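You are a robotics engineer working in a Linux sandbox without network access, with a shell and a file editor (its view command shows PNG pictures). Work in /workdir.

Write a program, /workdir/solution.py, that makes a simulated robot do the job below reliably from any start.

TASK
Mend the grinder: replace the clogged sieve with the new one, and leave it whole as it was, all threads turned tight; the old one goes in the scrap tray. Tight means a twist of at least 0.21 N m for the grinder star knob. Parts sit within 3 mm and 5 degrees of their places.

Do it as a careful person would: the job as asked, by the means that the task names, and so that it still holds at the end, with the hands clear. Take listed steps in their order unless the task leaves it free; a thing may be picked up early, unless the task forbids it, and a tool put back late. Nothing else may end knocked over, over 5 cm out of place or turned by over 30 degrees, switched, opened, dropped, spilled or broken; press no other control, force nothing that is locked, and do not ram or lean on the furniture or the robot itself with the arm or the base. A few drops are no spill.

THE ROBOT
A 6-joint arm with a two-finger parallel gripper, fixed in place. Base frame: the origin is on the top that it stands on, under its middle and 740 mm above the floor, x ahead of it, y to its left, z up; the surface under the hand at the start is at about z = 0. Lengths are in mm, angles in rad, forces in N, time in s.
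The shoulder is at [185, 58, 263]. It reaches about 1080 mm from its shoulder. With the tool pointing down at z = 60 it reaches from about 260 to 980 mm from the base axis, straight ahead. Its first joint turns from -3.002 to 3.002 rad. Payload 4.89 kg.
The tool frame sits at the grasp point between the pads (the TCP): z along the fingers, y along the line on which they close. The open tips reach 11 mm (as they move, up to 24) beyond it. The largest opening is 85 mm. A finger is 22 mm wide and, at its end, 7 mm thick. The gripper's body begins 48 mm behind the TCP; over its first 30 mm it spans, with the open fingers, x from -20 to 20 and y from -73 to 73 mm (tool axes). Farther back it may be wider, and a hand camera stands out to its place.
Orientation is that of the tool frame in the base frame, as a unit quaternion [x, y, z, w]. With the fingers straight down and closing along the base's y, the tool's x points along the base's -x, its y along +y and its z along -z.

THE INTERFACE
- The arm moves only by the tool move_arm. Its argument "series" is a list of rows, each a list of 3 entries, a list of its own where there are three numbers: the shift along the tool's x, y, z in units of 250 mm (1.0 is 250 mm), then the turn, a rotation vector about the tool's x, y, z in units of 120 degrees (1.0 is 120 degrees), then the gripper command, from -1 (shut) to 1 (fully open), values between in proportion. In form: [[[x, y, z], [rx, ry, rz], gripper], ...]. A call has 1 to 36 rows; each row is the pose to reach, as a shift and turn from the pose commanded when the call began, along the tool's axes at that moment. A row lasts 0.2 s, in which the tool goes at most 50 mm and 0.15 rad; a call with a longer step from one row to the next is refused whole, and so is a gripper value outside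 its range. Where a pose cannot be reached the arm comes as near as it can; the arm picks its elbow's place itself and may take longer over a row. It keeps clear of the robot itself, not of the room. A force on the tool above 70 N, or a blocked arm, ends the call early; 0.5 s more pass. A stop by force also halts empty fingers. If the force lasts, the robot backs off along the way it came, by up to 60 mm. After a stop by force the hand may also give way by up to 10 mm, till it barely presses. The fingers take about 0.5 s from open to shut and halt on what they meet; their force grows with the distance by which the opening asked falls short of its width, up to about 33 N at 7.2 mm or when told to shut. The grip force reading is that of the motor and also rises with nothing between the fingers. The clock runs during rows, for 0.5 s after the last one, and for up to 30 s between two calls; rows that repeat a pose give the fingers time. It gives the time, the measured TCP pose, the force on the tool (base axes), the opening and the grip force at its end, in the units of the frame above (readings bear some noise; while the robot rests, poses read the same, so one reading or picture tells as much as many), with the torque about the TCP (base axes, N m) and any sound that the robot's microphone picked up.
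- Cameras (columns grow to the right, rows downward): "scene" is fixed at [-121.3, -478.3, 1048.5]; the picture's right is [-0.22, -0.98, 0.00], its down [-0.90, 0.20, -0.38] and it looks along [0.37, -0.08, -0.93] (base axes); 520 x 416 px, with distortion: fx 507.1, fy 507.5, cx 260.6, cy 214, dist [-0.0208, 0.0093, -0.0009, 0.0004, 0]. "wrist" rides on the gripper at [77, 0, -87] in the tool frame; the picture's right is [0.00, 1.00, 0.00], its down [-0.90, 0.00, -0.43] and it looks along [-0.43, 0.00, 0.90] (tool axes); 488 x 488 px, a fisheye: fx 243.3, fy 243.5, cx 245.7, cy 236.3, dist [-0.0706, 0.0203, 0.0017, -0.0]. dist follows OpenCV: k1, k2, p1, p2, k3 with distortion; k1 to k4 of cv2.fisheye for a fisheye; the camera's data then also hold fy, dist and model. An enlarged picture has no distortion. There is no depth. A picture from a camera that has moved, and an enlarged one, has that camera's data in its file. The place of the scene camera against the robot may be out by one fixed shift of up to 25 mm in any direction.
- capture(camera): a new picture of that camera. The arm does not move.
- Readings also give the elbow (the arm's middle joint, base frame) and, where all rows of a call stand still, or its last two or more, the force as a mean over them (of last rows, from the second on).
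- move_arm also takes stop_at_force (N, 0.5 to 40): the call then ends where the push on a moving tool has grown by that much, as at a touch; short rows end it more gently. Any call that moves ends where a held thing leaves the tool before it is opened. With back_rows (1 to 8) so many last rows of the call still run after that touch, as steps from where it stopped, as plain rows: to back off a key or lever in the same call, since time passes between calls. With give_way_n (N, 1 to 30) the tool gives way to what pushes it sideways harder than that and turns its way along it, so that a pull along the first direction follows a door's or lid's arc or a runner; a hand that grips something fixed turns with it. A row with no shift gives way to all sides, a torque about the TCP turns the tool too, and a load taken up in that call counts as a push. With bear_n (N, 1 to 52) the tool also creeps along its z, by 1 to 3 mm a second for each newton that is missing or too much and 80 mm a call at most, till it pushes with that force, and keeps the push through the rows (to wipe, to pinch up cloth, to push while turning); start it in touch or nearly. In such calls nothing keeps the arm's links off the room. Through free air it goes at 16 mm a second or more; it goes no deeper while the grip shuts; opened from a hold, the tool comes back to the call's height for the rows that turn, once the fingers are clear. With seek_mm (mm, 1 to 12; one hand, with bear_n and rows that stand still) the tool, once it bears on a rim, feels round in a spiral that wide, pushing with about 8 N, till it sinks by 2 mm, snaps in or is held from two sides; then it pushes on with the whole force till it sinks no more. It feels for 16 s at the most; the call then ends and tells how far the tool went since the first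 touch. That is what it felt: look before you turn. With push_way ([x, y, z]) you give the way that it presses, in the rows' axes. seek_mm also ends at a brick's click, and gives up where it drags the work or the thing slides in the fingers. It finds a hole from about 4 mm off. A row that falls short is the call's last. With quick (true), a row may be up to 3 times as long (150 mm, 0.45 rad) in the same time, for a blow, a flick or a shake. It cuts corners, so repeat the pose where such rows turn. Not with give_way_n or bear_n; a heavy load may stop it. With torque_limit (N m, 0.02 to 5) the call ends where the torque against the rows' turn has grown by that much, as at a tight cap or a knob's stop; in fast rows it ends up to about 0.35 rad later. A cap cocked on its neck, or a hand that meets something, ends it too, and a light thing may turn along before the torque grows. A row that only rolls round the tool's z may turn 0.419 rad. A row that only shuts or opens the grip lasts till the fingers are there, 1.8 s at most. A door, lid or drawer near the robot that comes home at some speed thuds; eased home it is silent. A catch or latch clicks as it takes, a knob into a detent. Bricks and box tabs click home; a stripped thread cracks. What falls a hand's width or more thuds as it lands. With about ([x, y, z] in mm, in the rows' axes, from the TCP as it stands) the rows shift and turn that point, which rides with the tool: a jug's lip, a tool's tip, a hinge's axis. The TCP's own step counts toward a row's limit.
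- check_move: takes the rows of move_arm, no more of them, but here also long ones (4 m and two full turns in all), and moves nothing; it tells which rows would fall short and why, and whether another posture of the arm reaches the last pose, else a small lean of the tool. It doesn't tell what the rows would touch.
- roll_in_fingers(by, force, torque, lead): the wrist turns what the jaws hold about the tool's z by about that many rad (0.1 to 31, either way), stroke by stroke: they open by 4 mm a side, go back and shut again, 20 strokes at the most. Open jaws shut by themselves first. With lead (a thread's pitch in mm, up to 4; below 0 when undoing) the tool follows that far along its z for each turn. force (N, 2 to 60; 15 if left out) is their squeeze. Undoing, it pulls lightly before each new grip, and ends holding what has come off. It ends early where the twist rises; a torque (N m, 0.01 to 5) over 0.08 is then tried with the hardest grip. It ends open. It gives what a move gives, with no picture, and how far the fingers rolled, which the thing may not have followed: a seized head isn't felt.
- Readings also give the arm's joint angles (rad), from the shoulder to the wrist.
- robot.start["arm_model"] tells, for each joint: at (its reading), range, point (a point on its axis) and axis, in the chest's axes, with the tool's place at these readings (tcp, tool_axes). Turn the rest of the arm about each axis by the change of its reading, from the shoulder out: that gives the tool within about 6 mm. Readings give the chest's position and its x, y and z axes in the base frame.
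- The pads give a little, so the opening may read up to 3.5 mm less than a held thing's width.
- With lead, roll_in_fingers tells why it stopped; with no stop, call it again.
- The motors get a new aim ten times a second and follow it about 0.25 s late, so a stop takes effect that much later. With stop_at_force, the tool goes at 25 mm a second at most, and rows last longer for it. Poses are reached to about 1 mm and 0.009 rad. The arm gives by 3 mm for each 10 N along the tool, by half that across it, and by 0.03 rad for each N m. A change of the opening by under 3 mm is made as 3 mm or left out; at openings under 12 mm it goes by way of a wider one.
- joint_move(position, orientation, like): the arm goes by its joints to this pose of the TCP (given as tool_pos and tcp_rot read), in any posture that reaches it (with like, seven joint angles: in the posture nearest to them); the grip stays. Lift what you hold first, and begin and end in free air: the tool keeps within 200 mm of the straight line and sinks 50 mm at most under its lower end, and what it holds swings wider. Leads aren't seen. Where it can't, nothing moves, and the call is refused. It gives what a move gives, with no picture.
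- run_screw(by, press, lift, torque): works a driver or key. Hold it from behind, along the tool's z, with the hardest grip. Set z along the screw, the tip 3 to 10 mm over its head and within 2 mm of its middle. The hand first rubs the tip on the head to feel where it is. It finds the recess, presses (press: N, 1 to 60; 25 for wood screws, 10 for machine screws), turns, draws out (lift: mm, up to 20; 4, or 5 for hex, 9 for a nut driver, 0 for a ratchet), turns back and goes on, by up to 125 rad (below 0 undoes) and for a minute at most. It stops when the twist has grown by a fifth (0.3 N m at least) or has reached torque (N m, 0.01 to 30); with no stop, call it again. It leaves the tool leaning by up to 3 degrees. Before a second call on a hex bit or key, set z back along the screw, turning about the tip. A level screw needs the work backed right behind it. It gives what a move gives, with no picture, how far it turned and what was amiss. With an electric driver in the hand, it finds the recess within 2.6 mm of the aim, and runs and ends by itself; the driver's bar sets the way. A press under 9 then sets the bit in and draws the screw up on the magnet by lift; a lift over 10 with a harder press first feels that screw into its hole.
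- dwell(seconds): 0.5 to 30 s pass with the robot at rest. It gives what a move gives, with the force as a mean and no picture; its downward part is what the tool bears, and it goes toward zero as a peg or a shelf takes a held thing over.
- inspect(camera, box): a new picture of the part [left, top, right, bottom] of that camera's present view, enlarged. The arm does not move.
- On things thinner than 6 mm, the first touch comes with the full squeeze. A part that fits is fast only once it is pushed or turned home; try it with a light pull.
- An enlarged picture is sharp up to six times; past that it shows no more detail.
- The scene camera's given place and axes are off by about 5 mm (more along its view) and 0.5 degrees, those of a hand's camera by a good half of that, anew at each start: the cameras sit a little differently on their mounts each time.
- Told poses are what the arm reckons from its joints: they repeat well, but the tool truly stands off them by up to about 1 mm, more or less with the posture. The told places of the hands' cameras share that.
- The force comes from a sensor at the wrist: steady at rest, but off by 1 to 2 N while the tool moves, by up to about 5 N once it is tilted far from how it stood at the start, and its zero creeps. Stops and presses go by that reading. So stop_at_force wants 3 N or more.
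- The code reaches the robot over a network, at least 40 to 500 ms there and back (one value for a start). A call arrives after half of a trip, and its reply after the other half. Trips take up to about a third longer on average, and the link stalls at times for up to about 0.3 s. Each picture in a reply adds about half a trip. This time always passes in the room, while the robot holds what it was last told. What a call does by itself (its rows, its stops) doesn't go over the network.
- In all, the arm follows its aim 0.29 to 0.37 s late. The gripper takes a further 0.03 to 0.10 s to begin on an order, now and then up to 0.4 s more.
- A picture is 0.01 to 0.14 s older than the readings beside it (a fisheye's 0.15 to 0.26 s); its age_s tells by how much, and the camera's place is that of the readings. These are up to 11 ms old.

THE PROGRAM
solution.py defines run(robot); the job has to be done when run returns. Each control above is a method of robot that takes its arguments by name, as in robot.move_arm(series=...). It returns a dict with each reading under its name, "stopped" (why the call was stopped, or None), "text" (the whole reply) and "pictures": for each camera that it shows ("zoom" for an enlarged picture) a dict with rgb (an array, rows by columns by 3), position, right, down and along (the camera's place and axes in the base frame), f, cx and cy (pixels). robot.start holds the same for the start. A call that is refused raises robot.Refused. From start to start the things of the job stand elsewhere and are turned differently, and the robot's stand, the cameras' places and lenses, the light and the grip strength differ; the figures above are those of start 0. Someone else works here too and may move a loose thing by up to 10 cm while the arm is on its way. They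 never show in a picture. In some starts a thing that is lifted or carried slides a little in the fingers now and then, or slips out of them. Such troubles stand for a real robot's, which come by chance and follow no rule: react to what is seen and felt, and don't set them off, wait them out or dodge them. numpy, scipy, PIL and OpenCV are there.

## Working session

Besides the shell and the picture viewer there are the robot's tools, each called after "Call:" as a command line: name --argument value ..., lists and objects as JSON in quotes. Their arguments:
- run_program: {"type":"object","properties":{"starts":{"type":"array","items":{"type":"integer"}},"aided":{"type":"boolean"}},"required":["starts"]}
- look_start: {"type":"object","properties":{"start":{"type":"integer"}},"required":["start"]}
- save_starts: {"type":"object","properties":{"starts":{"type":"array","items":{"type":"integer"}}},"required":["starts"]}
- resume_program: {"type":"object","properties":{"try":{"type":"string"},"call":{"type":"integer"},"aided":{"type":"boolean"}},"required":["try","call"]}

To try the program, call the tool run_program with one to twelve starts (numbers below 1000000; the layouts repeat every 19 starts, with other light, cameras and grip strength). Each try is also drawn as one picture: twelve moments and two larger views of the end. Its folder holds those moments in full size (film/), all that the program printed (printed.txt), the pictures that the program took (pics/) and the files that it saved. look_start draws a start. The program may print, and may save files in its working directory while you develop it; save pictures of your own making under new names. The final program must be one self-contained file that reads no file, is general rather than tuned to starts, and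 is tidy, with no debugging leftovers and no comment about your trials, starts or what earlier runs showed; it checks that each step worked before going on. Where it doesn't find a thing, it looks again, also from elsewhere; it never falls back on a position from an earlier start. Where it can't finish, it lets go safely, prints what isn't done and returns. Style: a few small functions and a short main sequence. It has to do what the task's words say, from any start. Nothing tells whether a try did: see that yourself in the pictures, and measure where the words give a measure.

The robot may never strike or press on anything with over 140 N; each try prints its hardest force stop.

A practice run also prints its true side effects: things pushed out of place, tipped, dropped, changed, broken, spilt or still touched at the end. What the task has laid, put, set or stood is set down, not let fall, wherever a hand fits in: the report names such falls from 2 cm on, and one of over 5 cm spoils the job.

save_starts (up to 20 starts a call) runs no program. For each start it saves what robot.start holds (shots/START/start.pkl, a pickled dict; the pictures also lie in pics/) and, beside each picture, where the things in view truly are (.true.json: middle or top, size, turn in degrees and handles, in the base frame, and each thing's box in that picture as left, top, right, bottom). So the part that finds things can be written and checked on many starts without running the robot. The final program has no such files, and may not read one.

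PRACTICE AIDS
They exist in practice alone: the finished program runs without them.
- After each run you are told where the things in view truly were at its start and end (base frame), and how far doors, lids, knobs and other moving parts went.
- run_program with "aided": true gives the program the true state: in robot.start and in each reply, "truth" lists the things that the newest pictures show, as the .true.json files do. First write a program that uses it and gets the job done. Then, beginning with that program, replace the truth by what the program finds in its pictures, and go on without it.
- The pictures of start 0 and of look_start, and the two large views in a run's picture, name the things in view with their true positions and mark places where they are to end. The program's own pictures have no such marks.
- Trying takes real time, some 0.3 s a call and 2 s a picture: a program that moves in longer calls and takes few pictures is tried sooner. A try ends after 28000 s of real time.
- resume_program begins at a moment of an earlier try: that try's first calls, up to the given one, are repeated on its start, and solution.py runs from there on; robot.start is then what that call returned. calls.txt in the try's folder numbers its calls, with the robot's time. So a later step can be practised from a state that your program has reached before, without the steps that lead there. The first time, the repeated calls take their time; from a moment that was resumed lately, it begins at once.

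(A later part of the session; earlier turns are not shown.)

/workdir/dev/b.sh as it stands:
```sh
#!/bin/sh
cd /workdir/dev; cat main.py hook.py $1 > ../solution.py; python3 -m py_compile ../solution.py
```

```bash
cd /workdir/dev && sed -n 830,1300p main.py; cat hook.py; cat inj.py
```

```text
        """The yaw, near the one that suits the part, that leaves the hand room at this pose."""
        arm, place = self.arm, pose[:3, 3] + UP * part.shape.grip
        if apart(pose, part.home) < 5:
            return np.mean(self.swing(place, part.yaw))
        near = self.bench.obstacles(part)
        near = near[np.linalg.norm(near[:, :2] - place[:2], axis=1) < 150]
        yaws = [arm.within_limit(place, part.yaw + a) for a in np.radians(np.arange(-180, 180, 10))]
        usual = arm.wrist(part.home[:3, 3], self.grip_yaw(part, part.home))
        return max(yaws, key=lambda yaw: room(near, downward(place, yaw), part.shape.width + 17)
                   - 2 * abs(wrap(yaw - part.yaw)) - abs(arm.wrist(place, yaw) - usual))

    def free_place(self, part):
        """A pose on bare bench near the grinder that the hand can reach, with room to spare."""
        places, obstacles = self.bench.free_places(part, part.home), self.bench.obstacles(part)
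        while len(places):
            pose = frame(places[0], part.pose[:3, :3])
            tool = downward(places[0] + UP * part.shape.grip, self.grip_yaw(part, pose))
            if room(obstacles, tool, part.shape.width + 17) > 12 and self.arm.reaches(
                    at_height(tool, TRAVEL_Z), *[frame(35 * unit(a)) @ tool for a in np.arange(6) * np.pi / 3]):
                return pose
            places = places[np.linalg.norm(places - places[0], axis=1) > 25]
        raise Failure(f"there is no room to put the {part.name} down")

    # Handling parts

    def grasp(self, part, z):
        """Goes down round the part, which has just been examined, with open jaws."""
        arm = self.arm
        on_stud = part.shape is KNOB and self.bench.is_home(part)
        arm.jaws(part.shape.width + (7 if on_stud else 17))
        grip = downward([*part.pose[:2, 3], z], heading(arm.aim))
        if not arm.go(raised(grip, 45), stop_at_force=8):
            arm.settle(raised(grip, 45))
            if not arm.feel(-45, 6):
                return arm.settle(grip)
        raise Mishap(f"the fingers met something above the {part.name}")

    def holds(self, part):
        return abs(self.arm.width - part.shape.width) < 4

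    def grip(self, part):
        self.arm.jaws(0)
        self.held, self.hold, part.before = part, np.linalg.inv(self.arm.pose) @ part.pose, self.bench.views

    def pick(self, part):
        """Takes the part, which has just been examined, and draws it off its place."""
        arm = self.arm
        self.grasp(part, part.pose[2, 3] + part.shape.grip)
        self.grip(part)
        if not self.holds(part):
            raise Mishap(f"the {part.name} is not in the fingers")
        if arm.feel(self.bench.is_home(part) * part.shape.socket + 8, 20):
            arm.feel(-10, 15)
            self.release(part)
            raise Mishap(f"the {part.name} is stuck")

    def measure_hold(self, part):
        """Looks at how the part sits in the fingers, in which it may have slid."""
        shape, pose = part.shape, self.arm.pose @ self.hold
        view = self.arm.zoom(pose[:3, 3] + UP * shape.height * 0.6, shape.radius + 15)
        places = np.array([grid(pose[:3, 3] + UP * z, 1.6, 0.8) for z in np.arange(-16, 3, 0.8)])
        turns = shape.turns(pose, 12) if shape is KNOB else [pose[:3, :3]]
        _, pose = search([view], shape.edges[::2], places, turns)[0]
        score, pose = refine([view], shape.edges, pose, np.array([1, 1, 2, 0.01, 0.01, 0.05 * bool(shape.fold)]))
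        if score < shape.match * 0.55 or not self.holds(part):
            raise Mishap(f"the {part.name} is askew in the fingers")
        self.hold = np.linalg.inv(self.arm.pose) @ pose

    def tool_for(self, target, yaw=None):
        """The tool pose that brings the held part to the target; with a yaw, the part may turn."""
        grip = np.linalg.inv(self.hold)
        return (target if yaw is None else upright(target[:3, 3], yaw - heading(grip))) @ grip

    def carry(self, part, goal, hang=0):
        """Carries the held part to the tool's goal, keeping just above what lies beneath it."""
        arm, obstacles = self.arm, self.bench.obstacles(part)
        way = [arm.aim] + arm.line(arm.aim, at_height(goal, arm.aim[2, 3]), 16)
        need = np.array([headroom(obstacles, pose, part.shape.width, part.shape.radius, max(hang, self.hold[2, 3]))
                         for pose in way]) + CLEARANCE
        need[-1] = max(need[-1], goal[2, 3])
        need = np.minimum(np.maximum.accumulate(need), np.maximum.accumulate(need[::-1])[::-1])
        poses, level = [], arm.aim[2, 3]
        for a, b, z in zip(way, way[1:], np.maximum(need[:-1], need[1:])):
            poses += [at_height(a, z)] * 2 * int(abs(z - level) > 3) + [at_height(b, z)]
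            level = z
        arm.go(*poses)

    def release(self, part, gap=12):
        self.arm.jaws(part.shape.width + gap)
        self.held = part.before = None
        self.arm.feel(30, 10)

    def set_down(self, part, target, yaw):
        arm, goal = self.arm, self.tool_for(target, yaw)
        self.carry(part, goal)
        arm.go(at_height(arm.aim, goal[2, 3] - 6), stop_at_force=4)
        if abs(arm.pose[2, 3] - goal[2, 3] - 7) > 11:
            raise Mishap(f"the {part.name} finds no footing")
        part.pose = upright(target[:3, 3], heading(arm.pose @ self.hold))
        self.release(part)

    def insert(self, part):
        """Lowers the held part into its place, and feels round for that if it stands proud."""
        arm, shape = self.arm, part.shape
        yaw = self.grip_yaw(part, part.home) if shape in (KNOB, SIEVE) else None
        self.carry(part, self.tool_for(part.home, yaw))
        self.measure_hold(part)
        goal = self.tool_for(part.home, yaw)
        arm.go(at_height(goal, max(arm.aim[2, 3], goal[2, 3] + shape.socket + 6)))
        if not arm.go(raised(goal, shape.socket + 4), stop_at_force=6):
            arm.settle(raised(goal, shape.socket + 4), self.hold[2, 3])
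            arm.feel(-shape.socket - 11, 8)
        if arm.pose[2, 3] - goal[2, 3] > 2.5:
            arm.seek()
            arm.feel(-shape.socket, 6)
        if arm.pose[2, 3] - goal[2, 3] > 2.5:
            raise Mishap(f"the {part.name} does not go into its place")
        part.pose = part.home
        self.release(part, 7 if shape is KNOB else 12)

    def has_swing_room(self, place, yaw, obstacles):
        """Whether the hand, with its camera toward yaw, may lean both ways above this place."""
        arm = self.arm
        along, across, z = ((obstacles - place * [1, 1, 0]) @ turn(UP * yaw)).T
        barred = (np.abs(across) < 70) & (np.abs(along) < 150) & (z > np.abs(along) / 2 - 35)
        barred |= (np.hypot(along + 210, across) < 150) & (z > 80)
        tool = downward([*place[:2], 30], yaw)
        return abs(arm.wrist(place, yaw)) < 1.5 and not barred.any() and arm.reaches(
            raised(tool, 200), tilted(tool, -0.55), raised(tilted(tool, 1.05), 60),
            tilted(tool, 1.05) @ frame([0, 0, -90]), tilted(tool, 1.05))

    def righting_place(self, part):
        """A (place, yaw) near the part at which the hand has the room to stand it up."""
        places, obstacles = self.bench.free_places(part, part.pose), self.bench.obstacles(part)
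        while len(places):
            for wrist in (0.5, -0.5, 0.95, -0.95, 1.4, -1.4):
                yaw = heading(self.arm.above(places[0], 0, wrist))
                if self.has_swing_room(places[0], yaw, obstacles):
                    return places[0], yaw
            places = places[np.linalg.norm(places - places[0], axis=1) > 30]
        raise Failure(f"there is no room to stand the {part.name} up")

    def toppled_grip(self, part):
        """The (tool pose, width) that takes a toppled part, square to its axis if there is room."""
        arm, shape, obstacles = self.arm, part.shape, self.bench.obstacles(part)
        tilt, top = lean(part.pose), np.arctan2(part.pose[1, 2], part.pose[0, 2])
        waist, width = part.point(shape.waist[0]), shape.waist[1]
        if tilt < 0.6:
            tool = downward(part.point(shape.grip), self.grip_yaw(part, upright(part.pose[:3, 3])))
            return frame(tool[:3, 3], leaning(top, tilt) @ tool[:3, :3]), shape.width
        tools = [downward(waist + UP * 16, arm.within_limit(waist, top + a)) for a in np.arange(16) * np.pi / 8]
        for tool in tools if tilt > 2.9 else tools[:1]:
            if self.has_swing_room(waist, heading(tool), obstacles):
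                return tilted(tool, -0.52, 16), width
        merits = [min(room(obstacles, tool, width + 14), 4) + 3 * (i % 8 == 0) for i, tool in enumerate(tools)]
        return tools[np.argmax(merits)], width

    def tip(self, part):
        """Takes a toppled part to where there is room and puts it down turned toward upright."""
        arm = self.arm
        grip, width = self.toppled_grip(part)
        place, yaw = self.righting_place(part)
        start = grip @ frame([0, 0, -60])
        if not self.hover(downward(start[:3, 3], heading(start))):
            raise Mishap(f"the {part.name} is out of reach")
        arm.jaws(width + 14)
        if arm.go(start, stop_at_force=8) or arm.go(grip, stop_at_force=6):
            raise Mishap(f"the fingers met something above the {part.name}")
        self.grip(part)
        if arm.width < 8:
            raise Mishap(f"the {part.name} is not in the fingers")
        arm.feel(30, 20)
        arm.rise(0)
        top = (arm.aim @ self.hold)[:3, 2] @ turn(UP * heading(arm.aim))
        angle = min(np.arctan2(top[0], top[2]), 1.05) if top[2] > -0.8 else 1.05
        if angle < -0.6:
            yaw, angle = yaw + np.pi, 0
        goal = tilted(downward(place, yaw), angle, 16)
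        goal = raised(goal, max(8 - placed(part.shape.edges, goal @ self.hold)[:, 0, 2].min(), 30))
        self.carry(part, downward(goal[:3, 3] + UP * 20, yaw), part.shape.radius + 25)
        arm.go(raised(goal, 20))
        arm.feel(-60, 4)
        self.let_go()
        arm.go(arm.aim @ frame([0, 0, -50]))
        arm.rise(60)

    def stand_up(self, part):
        """Makes sure that the part, which has just been located, stands upright."""
        for _ in range(TRIES):
            if lean(part.pose) < 0.1:
                return
            self.tip(part)
            self.locate(part)
        raise Mishap(f"the {part.name} does not stand up")

    def let_go(self):
        """Opens the fingers and notes about where their part has come down."""
        part, self.held = self.held, None
        if part is not None:
            pose = self.arm.pose @ self.hold
            middle = pose[:3] @ [0, 0, part.shape.height / 2, 1]
            part.pose = upright([*middle[:2], np.median(self.bench.floors(middle))], heading(pose))
        self.arm.loosen()

    def recover(self):
        """Frees the hand after a mishap, setting down what it still holds."""
        arm, part = self.arm, self.held
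        if part is not None and self.holds(part) and self.hold[2, 2] < -0.95:
            arm.feel(part.shape.socket, 20)
            spot = self.free_place(part)
            return self.set_down(part, spot, self.grip_yaw(part, spot))
        if part is not None and arm.width > 8:
            arm.feel(-arm.pose[2, 3], 4)
        self.let_go()
        arm.rise(np.clip(TRAVEL_Z - arm.pose[2, 3], 0, 50))
        arm.jaws(85)

    def repeat(self, step, part):
        """Does a step, recovering from mishaps in between."""
        trouble = None
        for _ in range(TRIES):
            try:
                if trouble:
                    self.recover()
                return step(part)
            except (Mishap, self.robot.Refused) as mishap:
                trouble = mishap
        raise Failure(str(trouble))

    # Threads

    def strokes(self, start, end, count, rows, **options):
        """Turns the knob by strokes from yaw start to yaw end; ends gripping it."""
        arm = self.arm
        place, gap = arm.aim[:3, 3], KNOB.width + 7
        way, yaw = [], start + wrap(heading(arm.aim) - start)
        for _ in range(count):
            way += [(downward(place, y), gap) for y in np.linspace(yaw, start, 3)]
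            way += [(downward(place, y), 0) for y in [*np.linspace(start, end, rows + 1), end]]
            yaw = end
        return arm.follow(way, **options)

    def unscrew(self, knob):
        """Undoes the knob, which has just been examined, till a light pull lifts it."""
        arm = self.arm
        knob.home = frame([*knob.pose[:2, 3], EAR_Z + THREAD], knob.home[:3, :3])
        low, high = self.swing(knob.home[:3, 3], knob.yaw)
        self.grasp(knob, STROKE_Z)
        for batch in range(1, 26):
            self.strokes(low, high, 5, 2)
            if not self.holds(knob):
                raise Mishap(f"the {knob.name} is not in the fingers")
            if batch * 5 * (high - low) > 9 * np.pi:
                rest = arm.lift
                arm.go(raised(arm.aim, 3))
                free = rest - arm.lift < 2.5
                arm.go(raised(arm.aim, -3))
                if free:
                    knob.pose = knob.home
                    return self.release(knob, 7)
        raise Mishap(f"the {knob.name} does not come loose")

    def wring(self, start, end):
        """Turns the knob on in small steps; True once it stands a steady twist of TIGHT."""
        arm, place = self.arm, self.arm.aim[:3, 3]
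        arm.jaws(KNOB.width + 7)
        arm.go(downward(place, start))
        zero = arm.twist
        arm.jaws(0)
        for yaw in np.linspace(start, end, 17)[1:]:
            arm.go(downward(place, yaw))
            if arm.twist - zero > TIGHT:
                return True
        return False

    def tighten(self, knob):
        """Runs the knob, which has just been examined, down its thread and turns it tight."""
        low, high = self.swing(knob.home[:3, 3], knob.yaw)
        self.grasp(knob, STROKE_Z)
        for _ in range(25):
            if self.strokes(high, low, 4, 4, torque_limit=0.3) and self.wring(high, low):
                knob.pose = raised(knob.home, -THREAD)
                return self.release(knob, 7)
        raise Mishap(f"the {knob.name} does not tighten")

    # The steps

    def take_off(self, part):
        self.locate(part)
        if self.bench.is_home(part) and part.shape is KNOB:
            self.unscrew(part)
        self.stand_up(part)
        if part.pose[2, 3] > BOX_Z / 2:
            self.survey()
            spot = self.free_place(part)
            self.locate(part)
            self.pick(part)
            self.set_down(part, spot, self.grip_yaw(part, spot))
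            self.locate(part)

    def aim_at_tray(self, part):
        """Looks at the tray from above; the jaws are to open along its long side."""
        arm, bench = self.arm, self.bench
        self.survey()
        if bench.tray is None:
            raise Mishap("the scrap tray was not found")
        place = bench.tray[:3, 3]
        part.yaw = min(heading(bench.tray) + np.array([-0.5, 0.5]) * np.pi, key=lambda a: abs(arm.wrist(place, a)))
        arm.hop(downward(place + UP * TRAVEL_Z, part.yaw), TRAVEL_Z)
        tray = spot_tray(arm.look(), place)
        if tray is not None:
            bench.tray = tray

    def scrap(self, part):
        bench = self.bench
        self.aim_at_tray(part)
        self.locate(part)
        if not bench.is_scrapped(part):
            self.stand_up(part)
            self.pick(part)
            self.set_down(part, raised(bench.tray, TRAY_Z), part.yaw)
            self.aim_at_tray(part)
            if not (self.examine(part) and bench.is_scrapped(part)):
                raise Mishap(f"the {part.name} is not in the tray")

    def fit(self, part):
        bench = self.bench
        if part is bench.throat:
            part.home = frame([*bench.new.pose[:2, 3], THROAT_Z], part.home[:3, :3])
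        self.survey()
        self.locate(part)
        if not bench.is_home(part):
            self.stand_up(part)
            self.pick(part)
            self.insert(part)
            self.confirm(part)

    def fasten(self, knob):
        self.fit(knob)
        self.tighten(knob)
        self.confirm(knob)

    def confirm(self, part):
        if not (self.examine(part) and self.bench.is_home(part)):
            raise Mishap(f"the {part.name} is not in its place")

    def withdraw(self):
        """Lets go of anything still held, on a footing, and takes the hand clear."""
        arm = self.arm
        with suppress(Mishap, self.robot.Refused):
            if self.held is not None and arm.width > 8:
                arm.feel(-arm.pose[2, 3], 4)
        with suppress(Mishap, self.robot.Refused):
            self.let_go()
            arm.rise(max(TRAVEL_Z + 40 - arm.pose[2, 3], 0))


def run(robot):
    job = Job(robot)
    bench = job.bench
    steps = [(job.measure, bench.cover), (job.hunt, bench.new),
             *[(job.take_off, part) for part in (*bench.knobs, bench.cover, bench.throat)],
             (job.scrap, bench.old),
             *[(job.fit, part) for part in (bench.new, bench.throat, bench.cover)],
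             *[(job.fasten, knob) for knob in bench.knobs]]
    try:
        while steps:
            job.repeat(*steps[0])
            steps.pop(0)
        print("The grinder is mended.")
    except Failure as failure:
        print(f"Stopped because {failure}. Not done:",
              "; ".join(f"{step.__name__.replace('_', ' ')} the {part.name}" for step, part in steps))
    job.withdraw()


# ================= dev hook =================
import pickle as _pk, time as _tm, functools as _ft, traceback as _tb
_L=open('log.txt','w'); _S={'d':0,'n':0,'t':0,'truth':None,'calls':0}
def _f(x):
    if isinstance(x,Part): return x.name+'@'+_f(x.pose)
    if x is None: return '-'
    if isinstance(x,np.ndarray):
        if x.shape==(4,4): return '<%.1f %.1f %.1f y%.1f l%.1f>'%(*x[:3,3],np.degrees(heading(x)),np.degrees(min(lean(x),np.pi-lean(x)) if abs(x[2,2])>0.9 else lean(x)))
        return str(np.round(x,3).tolist()) if x.size<13 else '..'
    if isinstance(x,(float,np.floating)): return '%.2f'%x
    if isinstance(x,View): return 'v%d'%getattr(x,'n',0)
    if isinstance(x,(list,tuple)): return '['+' '.join(_f(y) for y in x[:6])+']'
    if isinstance(x,(Job,Arm,Shape)): return ''
    return getattr(x,'__name__',None) or str(x)
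def _w(s): _L.write('%7.1f %s%s\n'%(_S['t'],' '*_S['d'],s)); _L.flush()
def _wrap(fn,pre=True,skip=0):
    @_ft.wraps(fn)
    def g(*a,**k):
        if pre: _w('> '+fn.__name__+' '+' '.join(_f(x) for x in a))
        _S['d']+=1
        try: r=fn(*a,**k)
        except (Mishap,Failure) as e:
            _S['d']-=1; _w('! %s %s: %s'%(fn.__name__,type(e).__name__,e))
            if not hasattr(e,'told'): e.told=1; print(int(_S['t']),'#%d'%_S['calls'],fn.__name__,str(e)[:60])
            raise
        _S['d']-=1
        if r is not None or not pre: _w('= '+fn.__name__+' '+('' if pre else ' '.join(_f(x) for x in a[:1]))+' -> '+_f(r))
        return r
    return g
for _n,_v in list(vars(Job).items()):
    if callable(_v) and _n[0]!='_' and _n not in('swing','grip_yaw','aim_at_tray','tool_for','holds','repeat','strokes','hover','look_round','lookouts','has_swing_room') and not isinstance(_v,staticmethod): setattr(Job,_n,_wrap(_v))
_q={'q':0}
def _quiet(fn):
    def g(*a,**k):
        _q['q']+=1; t=_tm.process_time()
        try: r=fn(*a,**k)
        finally: _q['q']-=1
        if not _q['q']: _w('= %s %s -> %s (%.0fs)'%(fn.__name__,_f(a[0]),_f(r),_tm.process_time()-t))
        return r
    return g
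for _n in ('refine','calibrate','search','spot_lying','spot_changes','spot_grinder'): globals()[_n]=_quiet(globals()[_n])
_hv=Job.hover
def _hover(s,g):
    r=_hv(s,g)
    if not r: _w('hover refused '+_f(g))
    return r
Job.hover=_hover
_rp=Job.repeat
def _repeat(s,step,part):
    b,a=s.bench,s.arm; _S['step']=_S.get('step',-1)+1
    if _S['step']<_S.get('skip',0): return
    if b.views and 'skip' not in _S:
        s.robot.dwell(seconds=0.5)
        _pk.dump(dict(step=_S['step'],b={k:getattr(b,k) for k in('grinder','axis','tray','places','bare')},views=[v.camera for v in b.views],parts=[(p.home,p.pose,p.yaw) for p in b.parts],
          a={k:getattr(a,k) for k in('aim','opening','pivot','offset','lens_pose','mount')},lens=a.lens.camera),open('state%d.pkl'%_S['calls'],'wb'))
        _w('STATE %d step %d %s %s'%(_S['calls'],_S['step'],step.__name__,part.name))
    return _rp(s,step,part)
Job.repeat=_repeat
def _restore(path):
    d=_pk.load(open(path,'rb')); _S['skip']=d['step']
    def init(s,robot):
        s.robot=robot; s.held=s.hold=None; a=s.arm=Arm.__new__(Arm); a.robot=robot; a.read(robot.dwell(seconds=0.5)); vars(a).update(d['a']); a.lens=View(d['lens'])
        b=s.bench=Bench(); vars(b).update(d['b']); b.views=[View(c,a.mount) for c in d['views']]
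        for p,x in zip(b.parts,d["parts"]): p.home,p.pose,p.yaw=x
    Job.__init__=init
for _n in ('settle',):
    def _mk(fn):
        def g(s,goal,*a):
            c=_S['calls']; fn(s,goal,*a); _w('settle %d miss %s'%(_S['calls']-c,_f(np.round((goal-s.pose)[:3]@[0,0,a[0] if a else 0,1],1))))
        return g
    setattr(Arm,_n,_mk(getattr(Arm,_n)))
_vi=View.__init__
def _init(s,picture,mount=np.zeros(6)):
    _vi(s,picture,mount)
    if _q['q']: return
    _S['n']+=1; s.n=_S['n']
    _pk.dump({'pictures':{'p':picture},'mount':mount,'truth':_S['truth'],'tool':_S.get('tool')},open('v%03d.pkl'%s.n,'wb'))
    if _S['truth'] and _S.get('tool') is not None:
        p=np.array(_S['tool'][0]); T=[t for t in _S['truth'] if 'centre' in t and t['name']!='leaflet']
        T.sort(key=lambda t:np.hypot(*(t['centre']-p)[:2])+0.3*abs(t['centre'][2]-p[2]))
        _w('view %d truth %s'%(s.n,[(t['name'][-7:],t['centre'],t['yaw'],t['tilt']) for t in T[:2]]))
View.__init__=_init
class _Spy:
    def __init__(s,r): s._r=r; s.start=r.start; s.Refused=r.Refused
    def __getattr__(s,n):
        def call(**k):
            r=getattr(s._r,n)(**k); _S['calls']+=1; _S['t']=r.get('clock',_S['t']); _S['truth']=r.get('truth')
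            if n=='check_move' and 'fall short' in r['text']: _w('#%d check %d rows: %s'%(_S['calls'],len(k['series']),r['text'][:_S.get('ck',160)].replace('\n',' ')))
            if 'tool_pos' in r:
                _S['tool']=(r['tool_pos'],r['tcp_rot']); o={a:b for a,b in k.items() if a!='series'}
                snd=[l for l in r['text'].split('\n') if 'sound' in l or 'heard' in l]
                if o or r['stopped'] or snd or n!='move_arm' or _S.get('w')!=round(r['gripper_width']/5):
                    _w('#%d %s %s p%s F%s T%.2f w%.1f %s %s'%(_S['calls'],n[:4],o or '',r['tool_pos'],r['ft_force'],r['torque'][2],r['gripper_width'],(r['stopped'] or '')[:60],snd or ''))
                _S['w']=round(r['gripper_width']/5)
            return r
        return call
_run=run
def run(robot):
    t0=_tm.time()
    try: _run(_Spy(robot))
    except Exception: _w(_tb.format_exc()); print(_tb.format_exc()[-400:])
    print('end',_S['t'],'calls',_S['calls'],'real',int(_tm.time()-t0))

# ---- dev: test drops
import os as _os
_rng=np.random.default_rng(); _J={}
_ji=Job.__init__
def _jinit(s,r): _ji(s,r); _J['job']=s
Job.__init__=_jinit
_I={'n':-1,'first':int(_rng.choice([0,0,3,4,9])),'left':None,'seen':set()}
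_pk0=Job.pick
def _pick(s,part):
    key=(part.name,bool(s.bench.old.pose[2,3]<30)); _I['left']=None
    if key not in _I['seen']:
        _I['seen'].add(key); _I['n']+=1
        if _I['n']>=_I['first'] and (part.shape is not COVER or _rng.random()<0.3):
            d=apart(part.pose,part.home); d=d if d>10 else {KNOB:70,COVER:210,THROAT:160,SIEVE:260}[part.shape]
            _I['left']=_rng.uniform(8,d+part.home[2,3]+2*part.shape.socket+20)
    return _pk0(s,part)
Job.pick=_pick
_fo=Arm.follow
def _follow(s,way,**o):
    job=_J.get('job')
    if job and job.held is not None and _I['left'] is not None and way[0][1]==0:
        prev=s.aim
        for i,(p,g) in enumerate(way):
            d=np.linalg.norm((p-prev)[:3,3])
            if d>_I['left']:
                op=job.held.shape.width+14; f=_I['left']/d; _I['left']=None
                if o: w=way[:i]+[(frame((p-prev)[:3,3]*f)@prev,0)]; w+=[(w[-1][0],op)]*2
                else: w=way[:i]+[(q,op) for q,_ in (way+way[-1:]*3)[i:i+3]]
                try: _fo(s,w,**o)
                except Mishap: pass
                s.aim=s.pose; s.robot.dwell(seconds=2); _fo(s,[(s.aim,s.opening)]*2); s.width=0
                if s.pose[2,3]-job.hold[2,3]>0: pass
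                r=s.robot.capture(camera='wrist'); loc=lambda c:np.round((np.array(c)-job.bench.axis)@job.bench.grinder[:3,:3]).astype(int).tolist()
                T=[t for t in r.get('truth',[]) if 'centre' in t and job.held.name.split(' ')[-2 if job.held.shape is KNOB else -1 if job.held.shape is not SIEVE else 0] in t['name']]
                T=[t for t in T if not any(k is not job.held and k.shape is KNOB and np.linalg.norm(k.pose[:2,3]-t['centre'][:2])<6 for k in job.bench.parts)]
                m='DROP %s at %s -> %s'%(job.held.name,loc((s.pose@job.hold)[:3,3]),[(loc(t['centre']),t['tilt']) for t in T])
                print(m); _w('#%d '%_S['calls']+m)
                e=Mishap('test drop'); e.told=1; raise e
            _I['left']-=d; prev=p
    return _fo(s,way,**o)
Arm.follow=_follow
```

```bash
cd /workdir/dev && cp main.py main_v2.py && ./b.sh && wc -l ../solution.py
```

```text
1307 ../solution.py
```

Call:
run_program --starts '[100,101,102,103,104,105,106,107,108,109,110,111]'

```text
start 100: the program ran to its end; ended at 1173 s after 427 calls; force stops 0; side effects: gm cover on the floor; picture: runs/025_start100/film.png
truly, at the start (base frame, mm): new sieve middle [292.0, -298.0, 17.0], turned -119.0 degrees; feed throat middle [253.0, -610.0, 124.0], turned -90.0 degrees; grinder cover middle [268.0, -610.0, 128.0], turned -90.0 degrees; grinder star knob middle [323.0, -610.0, 101.0], turned -90.0 degrees; grinder star knob middle [218.0, -549.0, 101.0], turned -90.0 degrees; grinder star knob middle [218.0, -671.0, 101.0], turned -90.0 degrees; scrap tray top [248.0, -870.0, 4.0], turned -90.0 degrees; leaflet middle [513.0, -439.0, 133.0], turned -90.0 degrees
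truly, at the end (base frame, mm): new sieve middle [292.0, -298.0, 17.0], turned -119.0 degrees; feed throat middle [253.0, -610.0, 124.0], turned -90.0 degrees; grinder cover middle [-316.0, -457.0, -703.0], turned -122.0 degrees; grinder star knob middle [390.0, -720.0, 11.0], turned -72.0 degrees; grinder star knob middle [114.0, -549.0, 11.0], turned 55.0 degrees; grinder star knob middle [112.0, -639.0, 11.0], turned -64.0 degrees; clogged sieve middle [253.0, -610.0, 99.0], turned -90.0 degrees; scrap tray top [248.0, -870.0, 4.0], turned -90.0 degrees; scrap tray middle [248.0, -870.0, 14.0], turned -90.0 degrees
1139 #425 hunt the cover was not found
Stopped because the cover was not found. Not done: take off the cover; take off the feed throat; scrap the clogged sieve; fit the new sieve; fit the feed throat; fit the cover; fasten the star knob 1; fasten the star knob 2; fasten the star knob 3
end 1173.0 calls 427 real 738

start 101: the program ran to its end; ended at 1917 s after 758 calls; force stops 0; side effects: none; picture: runs/025_start101/film.png
truly, at the start (base frame, mm): new sieve middle [234.0, -371.0, 17.0], turned -105.0 degrees; feed throat middle [540.0, -323.0, 124.0], turned -45.0 degrees; grinder cover middle [550.0, -312.0, 128.0], turned -45.0 degrees; grinder star knob middle [589.0, -274.0, 101.0], turned -45.0 degrees; grinder star knob middle [472.0, -305.0, 101.0], turned -45.0 degrees; grinder star knob middle [558.0, -391.0, 101.0], turned -45.0 degrees; scrap tray top [720.0, -510.0, 4.0], turned -45.0 degrees; leaflet middle [521.0, 44.0, 133.0], turned -45.0 degrees
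truly, at the end (base frame, mm): feed throat middle [541.0, -323.0, 124.0], turned -46.0 degrees; grinder cover middle [551.0, -313.0, 128.0], turned -45.0 degrees; grinder star knob middle [558.0, -391.0, 100.0], turned -61.0 degrees; clogged sieve middle [721.0, -509.0, 21.0], turned -45.0 degrees; scrap tray top [720.0, -511.0, 4.0], turned -45.0 degrees; scrap tray middle [720.0, -511.0, 14.0], turned -45.0 degrees
The grinder is mended.
end 1916.7 calls 758 real 793

start 102: the program ran to its end; ended at 2243 s after 866 calls; force stops 0; side effects: none; picture: runs/025_start102/film.png
truly, at the start (base frame, mm): new sieve middle [385.0, -624.0, 17.0], turned 53.0 degrees; feed throat middle [203.0, -560.0, 124.0], turned -90.0 degrees; grinder cover middle [218.0, -560.0, 128.0], turned -90.0 degrees; grinder star knob middle [273.0, -560.0, 101.0], turned -90.0 degrees; grinder star knob middle [168.0, -499.0, 101.0], turned -90.0 degrees; grinder star knob middle [168.0, -621.0, 101.0], turned -90.0 degrees; scrap tray top [198.0, -820.0, 4.0], turned -90.0 degrees; leaflet middle [426.0, -275.0, 133.0], turned -89.0 degrees
truly, at the end (base frame, mm): feed throat middle [203.0, -560.0, 124.0], turned -94.0 degrees; grinder cover middle [218.0, -560.0, 128.0], turned -90.0 degrees; grinder star knob middle [273.0, -560.0, 100.0], turned -70.0 degrees; grinder star knob middle [168.0, -499.0, 100.0], turned -93.0 degrees; grinder star knob middle [168.0, -621.0, 100.0], turned -43.0 degrees; clogged sieve middle [197.0, -821.0, 21.0], turned -16.0 degrees; scrap tray top [198.0, -821.0, 4.0], turned -90.0 degrees; scrap tray middle [198.0, -821.0, 14.0], turned -90.0 degrees
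296 #110 carry stopped in row 17: the held thing left the tool; the command
1031 #394 carry stopped in row 9: the held thing left the tool; the commande
The grinder is mended.
end 2242.5 calls 866 real 948

start 103: the program ran to its end; ended at 2098 s after 882 calls; force stops 0; side effects: none; picture: runs/025_start103/film.png
truly, at the start (base frame, mm): new sieve middle [279.0, -405.0, 17.0], turned 109.0 degrees; feed throat middle [253.0, -610.0, 124.0], turned -90.0 degrees; grinder cover middle [268.0, -610.0, 128.0], turned -90.0 degrees; grinder star knob middle [323.0, -610.0, 101.0], turned -90.0 degrees; grinder star knob middle [218.0, -549.0, 101.0], turned -90.0 degrees; grinder star knob middle [218.0, -671.0, 101.0], turned -90.0 degrees; scrap tray top [248.0, -870.0, 4.0], turned -90.0 degrees; leaflet middle [542.0, -397.0, 133.0], turned -89.0 degrees
truly, at the end (base frame, mm): feed throat middle [253.0, -611.0, 124.0], turned -93.0 degrees; grinder cover middle [268.0, -611.0, 128.0], turned -90.0 degrees; grinder star knob middle [218.0, -671.0, 100.0], turned -80.0 degrees; clogged sieve middle [247.0, -870.0, 21.0], turned -90.0 degrees; scrap tray top [248.0, -870.0, 4.0], turned -90.0 degrees; scrap tray middle [248.0, -870.0, 14.0], turned -90.0 degrees
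1190 #552 pick the star knob 1 is not in the fingers
The grinder is mended.
end 2097.8 calls 882 real 897

start 104: the program ran to its end; ended at 1882 s after 723 calls; force stops 0; side effects: none; picture: runs/025_start104/film.png
truly, at the start (base frame, mm): new sieve middle [441.0, -191.0, 17.0], turned 76.0 degrees; grinder cover middle [621.0, -242.0, 128.0], turned -45.0 degrees; grinder star knob middle [660.0, -203.0, 101.0], turned -45.0 degrees; grinder star knob middle [543.0, -234.0, 101.0], turned -45.0 degrees; grinder star knob middle [628.0, -320.0, 101.0], turned -45.0 degrees; scrap tray top [791.0, -440.0, 4.0], turned -45.0 degrees
truly, at the end (base frame, mm): feed throat middle [611.0, -253.0, 124.0], turned -45.0 degrees; grinder cover middle [621.0, -242.0, 128.0], turned -45.0 degrees; grinder star knob middle [660.0, -203.0, 100.0], turned -33.0 degrees; grinder star knob middle [543.0, -234.0, 100.0], turned -41.0 degrees; grinder star knob middle [628.0, -320.0, 100.0], turned -53.0 degrees; clogged sieve middle [790.0, -441.0, 21.0], turned -45.0 degrees; scrap tray top [791.0, -440.0, 4.0], turned -45.0 degrees; scrap tray middle [791.0, -440.0, 14.0], turned -45.0 degrees
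The grinder is mended.
end 1881.5 calls 723 real 776

start 105: the program ran to its end; ended at 1920 s after 793 calls; force stops 0; side effects: none; picture: runs/025_start105/film.png
truly, at the start (base frame, mm): new sieve middle [307.0, -420.0, 17.0], turned -101.0 degrees; grinder cover middle [268.0, -560.0, 128.0], turned -90.0 degrees; grinder star knob middle [323.0, -560.0, 101.0], turned -90.0 degrees; grinder star knob middle [218.0, -499.0, 101.0], turned -90.0 degrees; grinder star knob middle [218.0, -621.0, 101.0], turned -90.0 degrees; scrap tray top [248.0, -820.0, 4.0], turned -90.0 degrees
truly, at the end (base frame, mm): feed throat middle [252.0, -561.0, 124.0], turned -90.0 degrees; grinder cover middle [267.0, -561.0, 128.0], turned -90.0 degrees; grinder star knob middle [323.0, -560.0, 100.0], turned -76.0 degrees; grinder star knob middle [218.0, -499.0, 100.0], turned 148.0 degrees; grinder star knob middle [218.0, -621.0, 100.0], turned -88.0 degrees; clogged sieve middle [247.0, -820.0, 21.0], turned -90.0 degrees; scrap tray top [248.0, -820.0, 4.0], turned -90.0 degrees; scrap tray middle [248.0, -820.0, 14.0], turned -90.0 degrees
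12 #7 sight_grinder stopped in row 4: the arm was blocked; the commanded pose is
The grinder is mended.
end 1919.8 calls 793 real 869

start 106: the program ran to its end; ended at 2018 s after 732 calls; force stops 0; side effects: none; picture: runs/025_start106/film.png
truly, at the start (base frame, mm): new sieve middle [394.0, -642.0, 17.0], turned 118.0 degrees; grinder cover middle [218.0, -560.0, 128.0], turned -90.0 degrees; grinder star knob middle [273.0, -560.0, 101.0], turned -90.0 degrees; grinder star knob middle [168.0, -499.0, 101.0], turned -90.0 degrees; grinder star knob middle [168.0, -621.0, 101.0], turned -90.0 degrees; scrap tray top [198.0, -820.0, 4.0], turned -90.0 degrees; leaflet middle [430.0, -226.0, 133.0], turned -78.0 degrees
truly, at the end (base frame, mm): feed throat middle [203.0, -561.0, 124.0], turned -90.0 degrees; grinder cover middle [218.0, -560.0, 128.0], turned -90.0 degrees; grinder star knob middle [273.0, -560.0, 100.0], turned -55.0 degrees; grinder star knob middle [168.0, -499.0, 100.0], turned 168.0 degrees; grinder star knob middle [168.0, -621.0, 100.0], turned 10.0 degrees; clogged sieve middle [197.0, -820.0, 21.0], turned -89.0 degrees; scrap tray top [198.0, -820.0, 4.0], turned -90.0 degrees; scrap tray middle [198.0, -820.0, 14.0], turned -90.0 degrees
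The grinder is mended.
end 2017.6 calls 732 real 822

start 107: the program ran to its end; ended at 1982 s after 753 calls; force stops 0; side effects: none; picture: runs/025_start107/film.png
truly, at the start (base frame, mm): new sieve middle [424.0, -346.0, 17.0], turned 0.0 degrees; feed throat middle [540.0, -252.0, 124.0], turned -45.0 degrees; grinder cover middle [550.0, -242.0, 128.0], turned -45.0 degrees; grinder star knob middle [589.0, -203.0, 101.0], turned -45.0 degrees; grinder star knob middle [472.0, -234.0, 101.0], turned -45.0 degrees; grinder star knob middle [558.0, -320.0, 101.0], turned -45.0 degrees; scrap tray top [720.0, -440.0, 4.0], turned -45.0 degrees; leaflet middle [401.0, 119.0, 133.0], turned -39.0 degrees
truly, at the end (base frame, mm): feed throat middle [540.0, -252.0, 124.0], turned -45.0 degrees; grinder cover middle [550.0, -242.0, 128.0], turned -45.0 degrees; grinder star knob middle [472.0, -234.0, 100.0], turned -17.0 degrees; grinder star knob middle [558.0, -320.0, 100.0], turned 100.0 degrees; clogged sieve middle [721.0, -439.0, 21.0], turned -50.0 degrees; scrap tray top [720.0, -440.0, 4.0], turned -45.0 degrees; scrap tray middle [720.0, -440.0, 14.0], turned -45.0 degrees
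The grinder is mended.
end 1981.7 calls 753 real 828

start 108: the program ran to its end; ended at 1789 s after 727 calls; force stops 0; side effects: none; picture: runs/025_start108/film.png
truly, at the start (base frame, mm): new sieve middle [438.0, -609.0, 17.0], turned -25.0 degrees; feed throat middle [203.0, -560.0, 124.0], turned -90.0 degrees; grinder cover middle [218.0, -560.0, 128.0], turned -90.0 degrees; grinder star knob middle [273.0, -560.0, 101.0], turned -90.0 degrees; grinder star knob middle [168.0, -499.0, 101.0], turned -90.0 degrees; grinder star knob middle [168.0, -621.0, 101.0], turned -90.0 degrees; scrap tray top [198.0, -820.0, 4.0], turned -90.0 degrees; leaflet middle [341.0, -244.0, 133.0], turned -102.0 degrees
truly, at the end (base frame, mm): feed throat middle [203.0, -560.0, 124.0], turned -90.0 degrees; grinder cover middle [218.0, -560.0, 128.0], turned -90.0 degrees; grinder star knob middle [168.0, -499.0, 100.0], turned -58.0 degrees; grinder star knob middle [168.0, -621.0, 100.0], turned -12.0 degrees; clogged sieve middle [197.0, -821.0, 21.0], turned -90.0 degrees; scrap tray top [198.0, -820.0, 4.0], turned -90.0 degrees; scrap tray middle [198.0, -820.0, 14.0], turned -90.0 degrees
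The grinder is mended.
end 1789.1 calls 727 real 770

start 109: the program ran to its end; ended at 2044 s after 924 calls; force stops 0; side effects: none; picture: runs/025_start109/film.png
truly, at the start (base frame, mm): new sieve middle [506.0, -494.0, 17.0], turned 96.0 degrees; feed throat middle [540.0, -252.0, 124.0], turned -45.0 degrees; grinder cover middle [550.0, -242.0, 128.0], turned -45.0 degrees; grinder star knob middle [589.0, -203.0, 101.0], turned -45.0 degrees; grinder star knob middle [472.0, -234.0, 101.0], turned -45.0 degrees; grinder star knob middle [558.0, -320.0, 101.0], turned -45.0 degrees; scrap tray top [720.0, -440.0, 4.0], turned -45.0 degrees
truly, at the end (base frame, mm): feed throat middle [540.0, -253.0, 124.0], turned -45.0 degrees; grinder cover middle [550.0, -242.0, 128.0], turned -45.0 degrees; grinder star knob middle [589.0, -203.0, 100.0], turned -28.0 degrees; grinder star knob middle [472.0, -234.0, 100.0], turned -16.0 degrees; grinder star knob middle [558.0, -320.0, 100.0], turned 138.0 degrees; clogged sieve middle [720.0, -441.0, 21.0], turned 148.0 degrees; scrap tray top [720.0, -440.0, 4.0], turned -45.0 degrees; scrap tray middle [720.0, -440.0, 14.0], turned -45.0 degrees
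869 #381 carry stopped in row 7: the held thing left the tool; the commande
1526 #730 carry stopped in row 8: the held thing left the tool; the commande
The grinder is mended.
end 2043.8 calls 924 real 921

start 110: the program ran to its end; ended at 2055 s after 761 calls; force stops 0; side effects: none; picture: runs/025_start110/film.png
truly, at the start (base frame, mm): new sieve middle [809.0, -212.0, 17.0], turned -12.0 degrees; grinder cover middle [590.0, -268.0, 128.0], turned -180.0 degrees; grinder star knob middle [590.0, -323.0, 101.0], turned -180.0 degrees; grinder star knob middle [651.0, -218.0, 101.0], turned -180.0 degrees; grinder star knob middle [529.0, -218.0, 101.0], turned -180.0 degrees; scrap tray top [330.0, -248.0, 4.0], turned -180.0 degrees; scrap tray middle [330.0, -248.0, 14.0], turned -180.0 degrees
truly, at the end (base frame, mm): feed throat middle [591.0, -252.0, 124.0], turned 180.0 degrees; grinder cover middle [590.0, -268.0, 128.0], turned 180.0 degrees; grinder star knob middle [590.0, -323.0, 100.0], turned 173.0 degrees; grinder star knob middle [651.0, -218.0, 100.0], turned -161.0 degrees; grinder star knob middle [529.0, -218.0, 100.0], turned -161.0 degrees; clogged sieve middle [331.0, -247.0, 21.0], turned -180.0 degrees; scrap tray top [330.0, -248.0, 4.0], turned -180.0 degrees; scrap tray middle [330.0, -248.0, 14.0], turned -180.0 degrees
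The grinder is mended.
end 2055.2 calls 761 real 852

start 111: the program ran to its end; ended at 1962 s after 803 calls; force stops 0; side effects: none; picture: runs/025_start111/film.png
truly, at the start (base frame, mm): new sieve middle [398.0, -606.0, 17.0], turned 155.0 degrees; feed throat middle [203.0, -560.0, 124.0], turned -90.0 degrees; grinder cover middle [218.0, -560.0, 128.0], turned -90.0 degrees; grinder star knob middle [273.0, -560.0, 101.0], turned -90.0 degrees; grinder star knob middle [168.0, -499.0, 101.0], turned -90.0 degrees; grinder star knob middle [168.0, -621.0, 101.0], turned -90.0 degrees; scrap tray top [198.0, -820.0, 4.0], turned -90.0 degrees; scrap tray middle [198.0, -820.0, 14.0], turned -90.0 degrees
truly, at the end (base frame, mm): feed throat middle [203.0, -560.0, 124.0], turned -90.0 degrees; grinder cover middle [218.0, -560.0, 128.0], turned -90.0 degrees; grinder star knob middle [273.0, -560.0, 100.0], turned -80.0 degrees; grinder star knob middle [168.0, -499.0, 100.0], turned -93.0 degrees; grinder star knob middle [168.0, -621.0, 100.0], turned -46.0 degrees; clogged sieve middle [197.0, -820.0, 21.0], turned -90.0 degrees; scrap tray top [198.0, -820.0, 4.0], turned -90.0 degrees; scrap tray middle [198.0, -820.0, 14.0], turned -90.0 degrees
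1251 #575 insert stopped in row 2: it sank and bears again, or is held from t
The grinder is mended.
end 1961.9 calls 803 real 908
```

```bash
cd /workdir/runs/025_start100 && grep -n "take_off cover" log.txt | head; awk '/take_off cover/{f=1} f' log.txt | cut -c1-220 | head -70
```

```text
164:  676.2 STATE 255 step 5 take_off cover
  676.2 STATE 255 step 5 take_off cover
  676.2 > take_off  cover@<252.6 -610.1 82.0 y-89.9 l0.0>
  676.2  > locate  cover@<252.6 -610.1 82.0 y-89.9 l0.0>
  676.2   > examine  cover@<252.6 -610.1 82.0 y-89.9 l0.0>
  681.7    = search [v34] -> [[0.36 <252.6 -610.1 82.0 y-94.9 l0.0>]] (1s)
  681.7    = refine [v34] -> [0.35 <252.4 -610.2 82.0 y-94.2 l0.0>] (0s)
  681.7   = examine  -> True
  681.7  > stand_up  cover@<252.4 -610.2 82.0 y-94.2 l0.0>
  681.7  > survey 
  700.3  > free_place  cover@<252.4 -610.2 82.0 y-94.2 l0.0>
  700.3   #273 check 9 rows: would fall short: row 3, 4, 8, 9 (row 3: joint 3 at its end (1 is at the shoulder); short by 24.0 mm and 0.192 rad; no clear posture reaches the last pose from 
  700.3   #274 check 10 rows: would fall short: row 10 (row 10: joint 3 at its end (1 is at the shoulder); short by 13.0 mm and 0.0 rad; no clear posture reaches the last pose from here; it 
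  700.3   #275 check 9 rows: would fall short: row 3, 4, 8, 9 (row 3: joint 3 at its end (1 is at the shoulder); short by 24.0 mm and 0.175 rad; no clear posture reaches the last pose from 
  700.3   #276 check 9 rows: would fall short: row 3, 4, 8, 9 (row 3: joint 3 at its end (1 is at the shoulder); short by 31.0 mm and 0.227 rad; no clear posture reaches the last pose from 
  700.3   #277 check 9 rows: would fall short: row 3, 4 (row 3: the arm would meet the robot's body; short by 77.0 mm and 0.419 rad; another posture of the arm reaches the last pose)
  700.3   #278 check 9 rows: would fall short: row 2, 3, 4, 5, 6, 7, 8, 9 (row 2: the arm would meet the robot's body; short by 38.0 mm and 0.209 rad; no clear posture reaches the last pose
  700.3   #279 check 9 rows: would fall short: row 2, 3, 4, 5, 6, 7, 8, 9 (row 2: the arm would meet the robot's body; short by 29.0 mm and 0.157 rad; another posture of the arm reaches the
  700.3   #280 check 9 rows: would fall short: row 2, 3, 4, 5, 6, 7, 8, 9 (row 2: the arm would meet the robot's body; short by 23.0 mm and 0.122 rad; no clear posture reaches the last pose
  700.3   #281 check 9 rows: would fall short: row 2, 3, 4, 5, 6, 7, 8, 9 (row 2: joint 3 at its end (1 is at the shoulder); short by 59.0 mm and 0.314 rad; no clear posture reaches the las
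  700.3   #282 check 9 rows: would fall short: row 2, 3, 4, 5, 6, 7, 8, 9 (row 2: the arm would meet the robot's body; short by 5.0 mm and 0.035 rad; another posture of the arm reaches the 
  700.3  = free_place  -> <-177.4 -770.1 0.0 y-94.2 l0.0>
  700.3  > locate  cover@<252.4 -610.2 82.0 y-94.2 l0.0>
  700.3   > examine  cover@<252.4 -610.2 82.0 y-94.2 l0.0>
  708.1    = search [v38] -> [[0.39 <252.4 -610.2 82.0 y-89.2 l0.0>]] (1s)
  708.1    = refine [v38] -> [0.40 <252.2 -609.9 82.3 y-89.6 l0.0>] (0s)
  708.1   = examine  -> True
  708.1  > pick  cover@<252.2 -609.9 82.3 y-89.6 l0.0>
  708.1   > grasp  cover@<252.2 -609.9 82.3 y-89.6 l0.0> 172.27
  710.1    #289 move  p[251.9, -610.3, 232.1] F[0.1, -0.1, -0.3] T0.00 w72.9  
  711.6    #290 move {'stop_at_force': 8} p[251.2, -609.8, 217.2] F[0.3, -0.2, -0.5] T0.01 w72.9  
  716.9    settle 5 miss [-0.2, 0.4, -0.8]
  719.5    #296 move {'stop_at_force': 6} p[252.3, -609.8, 172.5] F[0.3, 0.0, -0.5] T0.00 w72.9  
  719.5    settle 0 miss [-0.1, -0.1, -0.2]
  719.5   > grip  cover@<252.2 -609.9 82.3 y-89.6 l0.0>
  721.4    #297 move  p[252.3, -609.8, 173.0] F[-0.1, 0.2, -0.6] T0.01 w55.5  
  723.4   #298 move {'stop_at_force': 20} p[252.1, -609.4, 201.0] F[0.2, 0.0, -4.5] T-0.03 w55.5  
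  723.4  > set_down  cover@<252.2 -609.9 82.3 y-89.6 l0.0> <-177.4 -770.1 0.0 y-94.2 l0.0> 2.09
  723.4   > carry  cover@<252.2 -609.9 82.3 y-89.6 l0.0> <-177.3 -769.9 90.7 y120.0 l0.4>
  735.0   #301 move {'stop_at_force': 4} p[-179.5, -765.6, 90.4] F[-0.2, -0.3, -3.0] T0.02 w55.5 stopped in row 2: the force on the tool changed by as much a 
  735.0   > release  cover@<-177.4 -770.1 0.0 y-90.1 l0.0>
  736.2    #302 move  p[-179.5, -765.6, 90.4] F[-0.3, 0.0, -1.1] T0.01 w67.7  ['heard: thud']
  738.3    #303 move {'stop_at_force': 10} p[-179.5, -765.5, 120.5] F[0.1, -0.2, -1.4] T-0.03 w67.7  
  738.3  > locate  cover@<-177.4 -770.1 0.0 y-90.1 l0.0>
  738.3   > examine  cover@<-177.4 -770.1 0.0 y-90.1 l0.0>
  741.5    = search [v39] -> [[0.17 <-173.4 -758.9 0.0 y-45.1 l0.0>]] (1s)
  741.5    = refine [v39] -> [0.17 <-174.5 -759.2 1.3 y-44.1 l0.0>] (0s)
  741.5   = examine  -> False
  741.5   > hunt  cover@<-177.4 -770.1 0.0 y-90.1 l0.0>
  741.5    > survey 
  760.5    = search [v40 v41 v42] -> [[0.22 <285.6 -352.1 0.0 y-130.1 l0.0>] [0.21 <432.6 -565.1 0.0 y-80.1 l0.0>] [0.21 <456.6 -559.1 0.0 y-100.1 l0.0>]] (33s)
  808.2    = search [v43 v44 v45] -> [[0.23 <153.6 -688.1 0.0 y-70.1 l0.0>] [0.22 <69.6 -232.1 0.0 y-110.1 l0.0>] [0.22 <162.6 -676.1 0.0 y-60.1 l0.0>]] (32s)
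  808.2    hover refused <502.6 -610.1 235.0 y-4.6 l0.0>
  808.2    hover refused <442.6 -610.1 265.0 y-9.0 l0.0>
  846.5    hover refused <502.6 -610.1 235.0 y115.7 l0.0>
  851.9    #343 move {'stop_at_force': 8} p[442.9, -611.3, 329.8] F[-0.5, 0.2, -0.9] T0.00 w67.7  
  855.3    #344 move {'stop_at_force': 8} p[442.9, -611.1, 264.4] F[-0.3, 0.0, -0.5] T0.01 w67.7  
  855.3    hover refused <502.6 -610.1 235.0 y-124.0 l0.0>
  860.9    #348 move {'stop_at_force': 8} p[442.6, -610.6, 329.5] F[0.1, 0.3, -1.2] T-0.01 w67.7  
  864.4    #349 move {'stop_at_force': 8} p[442.6, -609.9, 264.6] F[-0.2, -0.1, -0.6] T0.01 w67.7  
  864.4    = search [v46 v47 v48] -> [[0.20 <450.6 -562.1 0.0 y-110.1 l0.0>] [0.17 <309.6 -619.1 110.0 y-40.1 l0.0>] [0.17 <327.6 -622.1 110.0 y-40.1 l0.0>]] (30s)
  864.4    hover refused <377.6 -393.6 235.0 y-6.8 l0.0>
  904.2    #353 move {'stop_at_force': 8} p[349.1, -444.5, 330.5] F[0.0, -0.7, -1.1] T-0.01 w67.7  
  907.6    #354 move {'stop_at_force': 8} p[349.2, -444.5, 265.4] F[0.1, -0.1, -0.5] T0.00 w67.7  
  913.1    #358 move {'stop_at_force': 8} p[378.0, -393.8, 329.7] F[0.0, -0.7, -0.6] T-0.02 w67.7  
  917.8    #359 move {'stop_at_force': 8} p[378.0, -393.5, 234.4] F[0.1, -0.1, -0.3] T0.00 w67.7  
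  923.5    #363 move {'stop_at_force': 8} p[377.2, -393.3, 330.5] F[0.2, -0.1, -1.0] T-0.02 w67.7  
  928.1    #364 move {'stop_at_force': 8} p[377.7, -393.7, 235.0] F[0.1, -0.2, -0.4] T0.00 w67.7  
  928.1    = search [v49 v50 v51] -> [[0.21 <453.6 -571.1 0.0 y-40.1 l0.0>] [0.17 <393.6 -655.1 0.0 y-60.1 l0.0>] [0.17 <453.6 -412.1 0.0 y-100.1 l0.0>]] (29s)
  969.2    #368 move {'stop_at_force': 8} p[127.8, -391.8, 329.6] F[0.4, -0.3, -0.9] T-0.01 w67.7  
  973.9    #369 move {'stop_at_force': 8} p[127.5, -391.2, 235.4] F[0.2, 0.0, -0.5] T0.00 w67.7  
```

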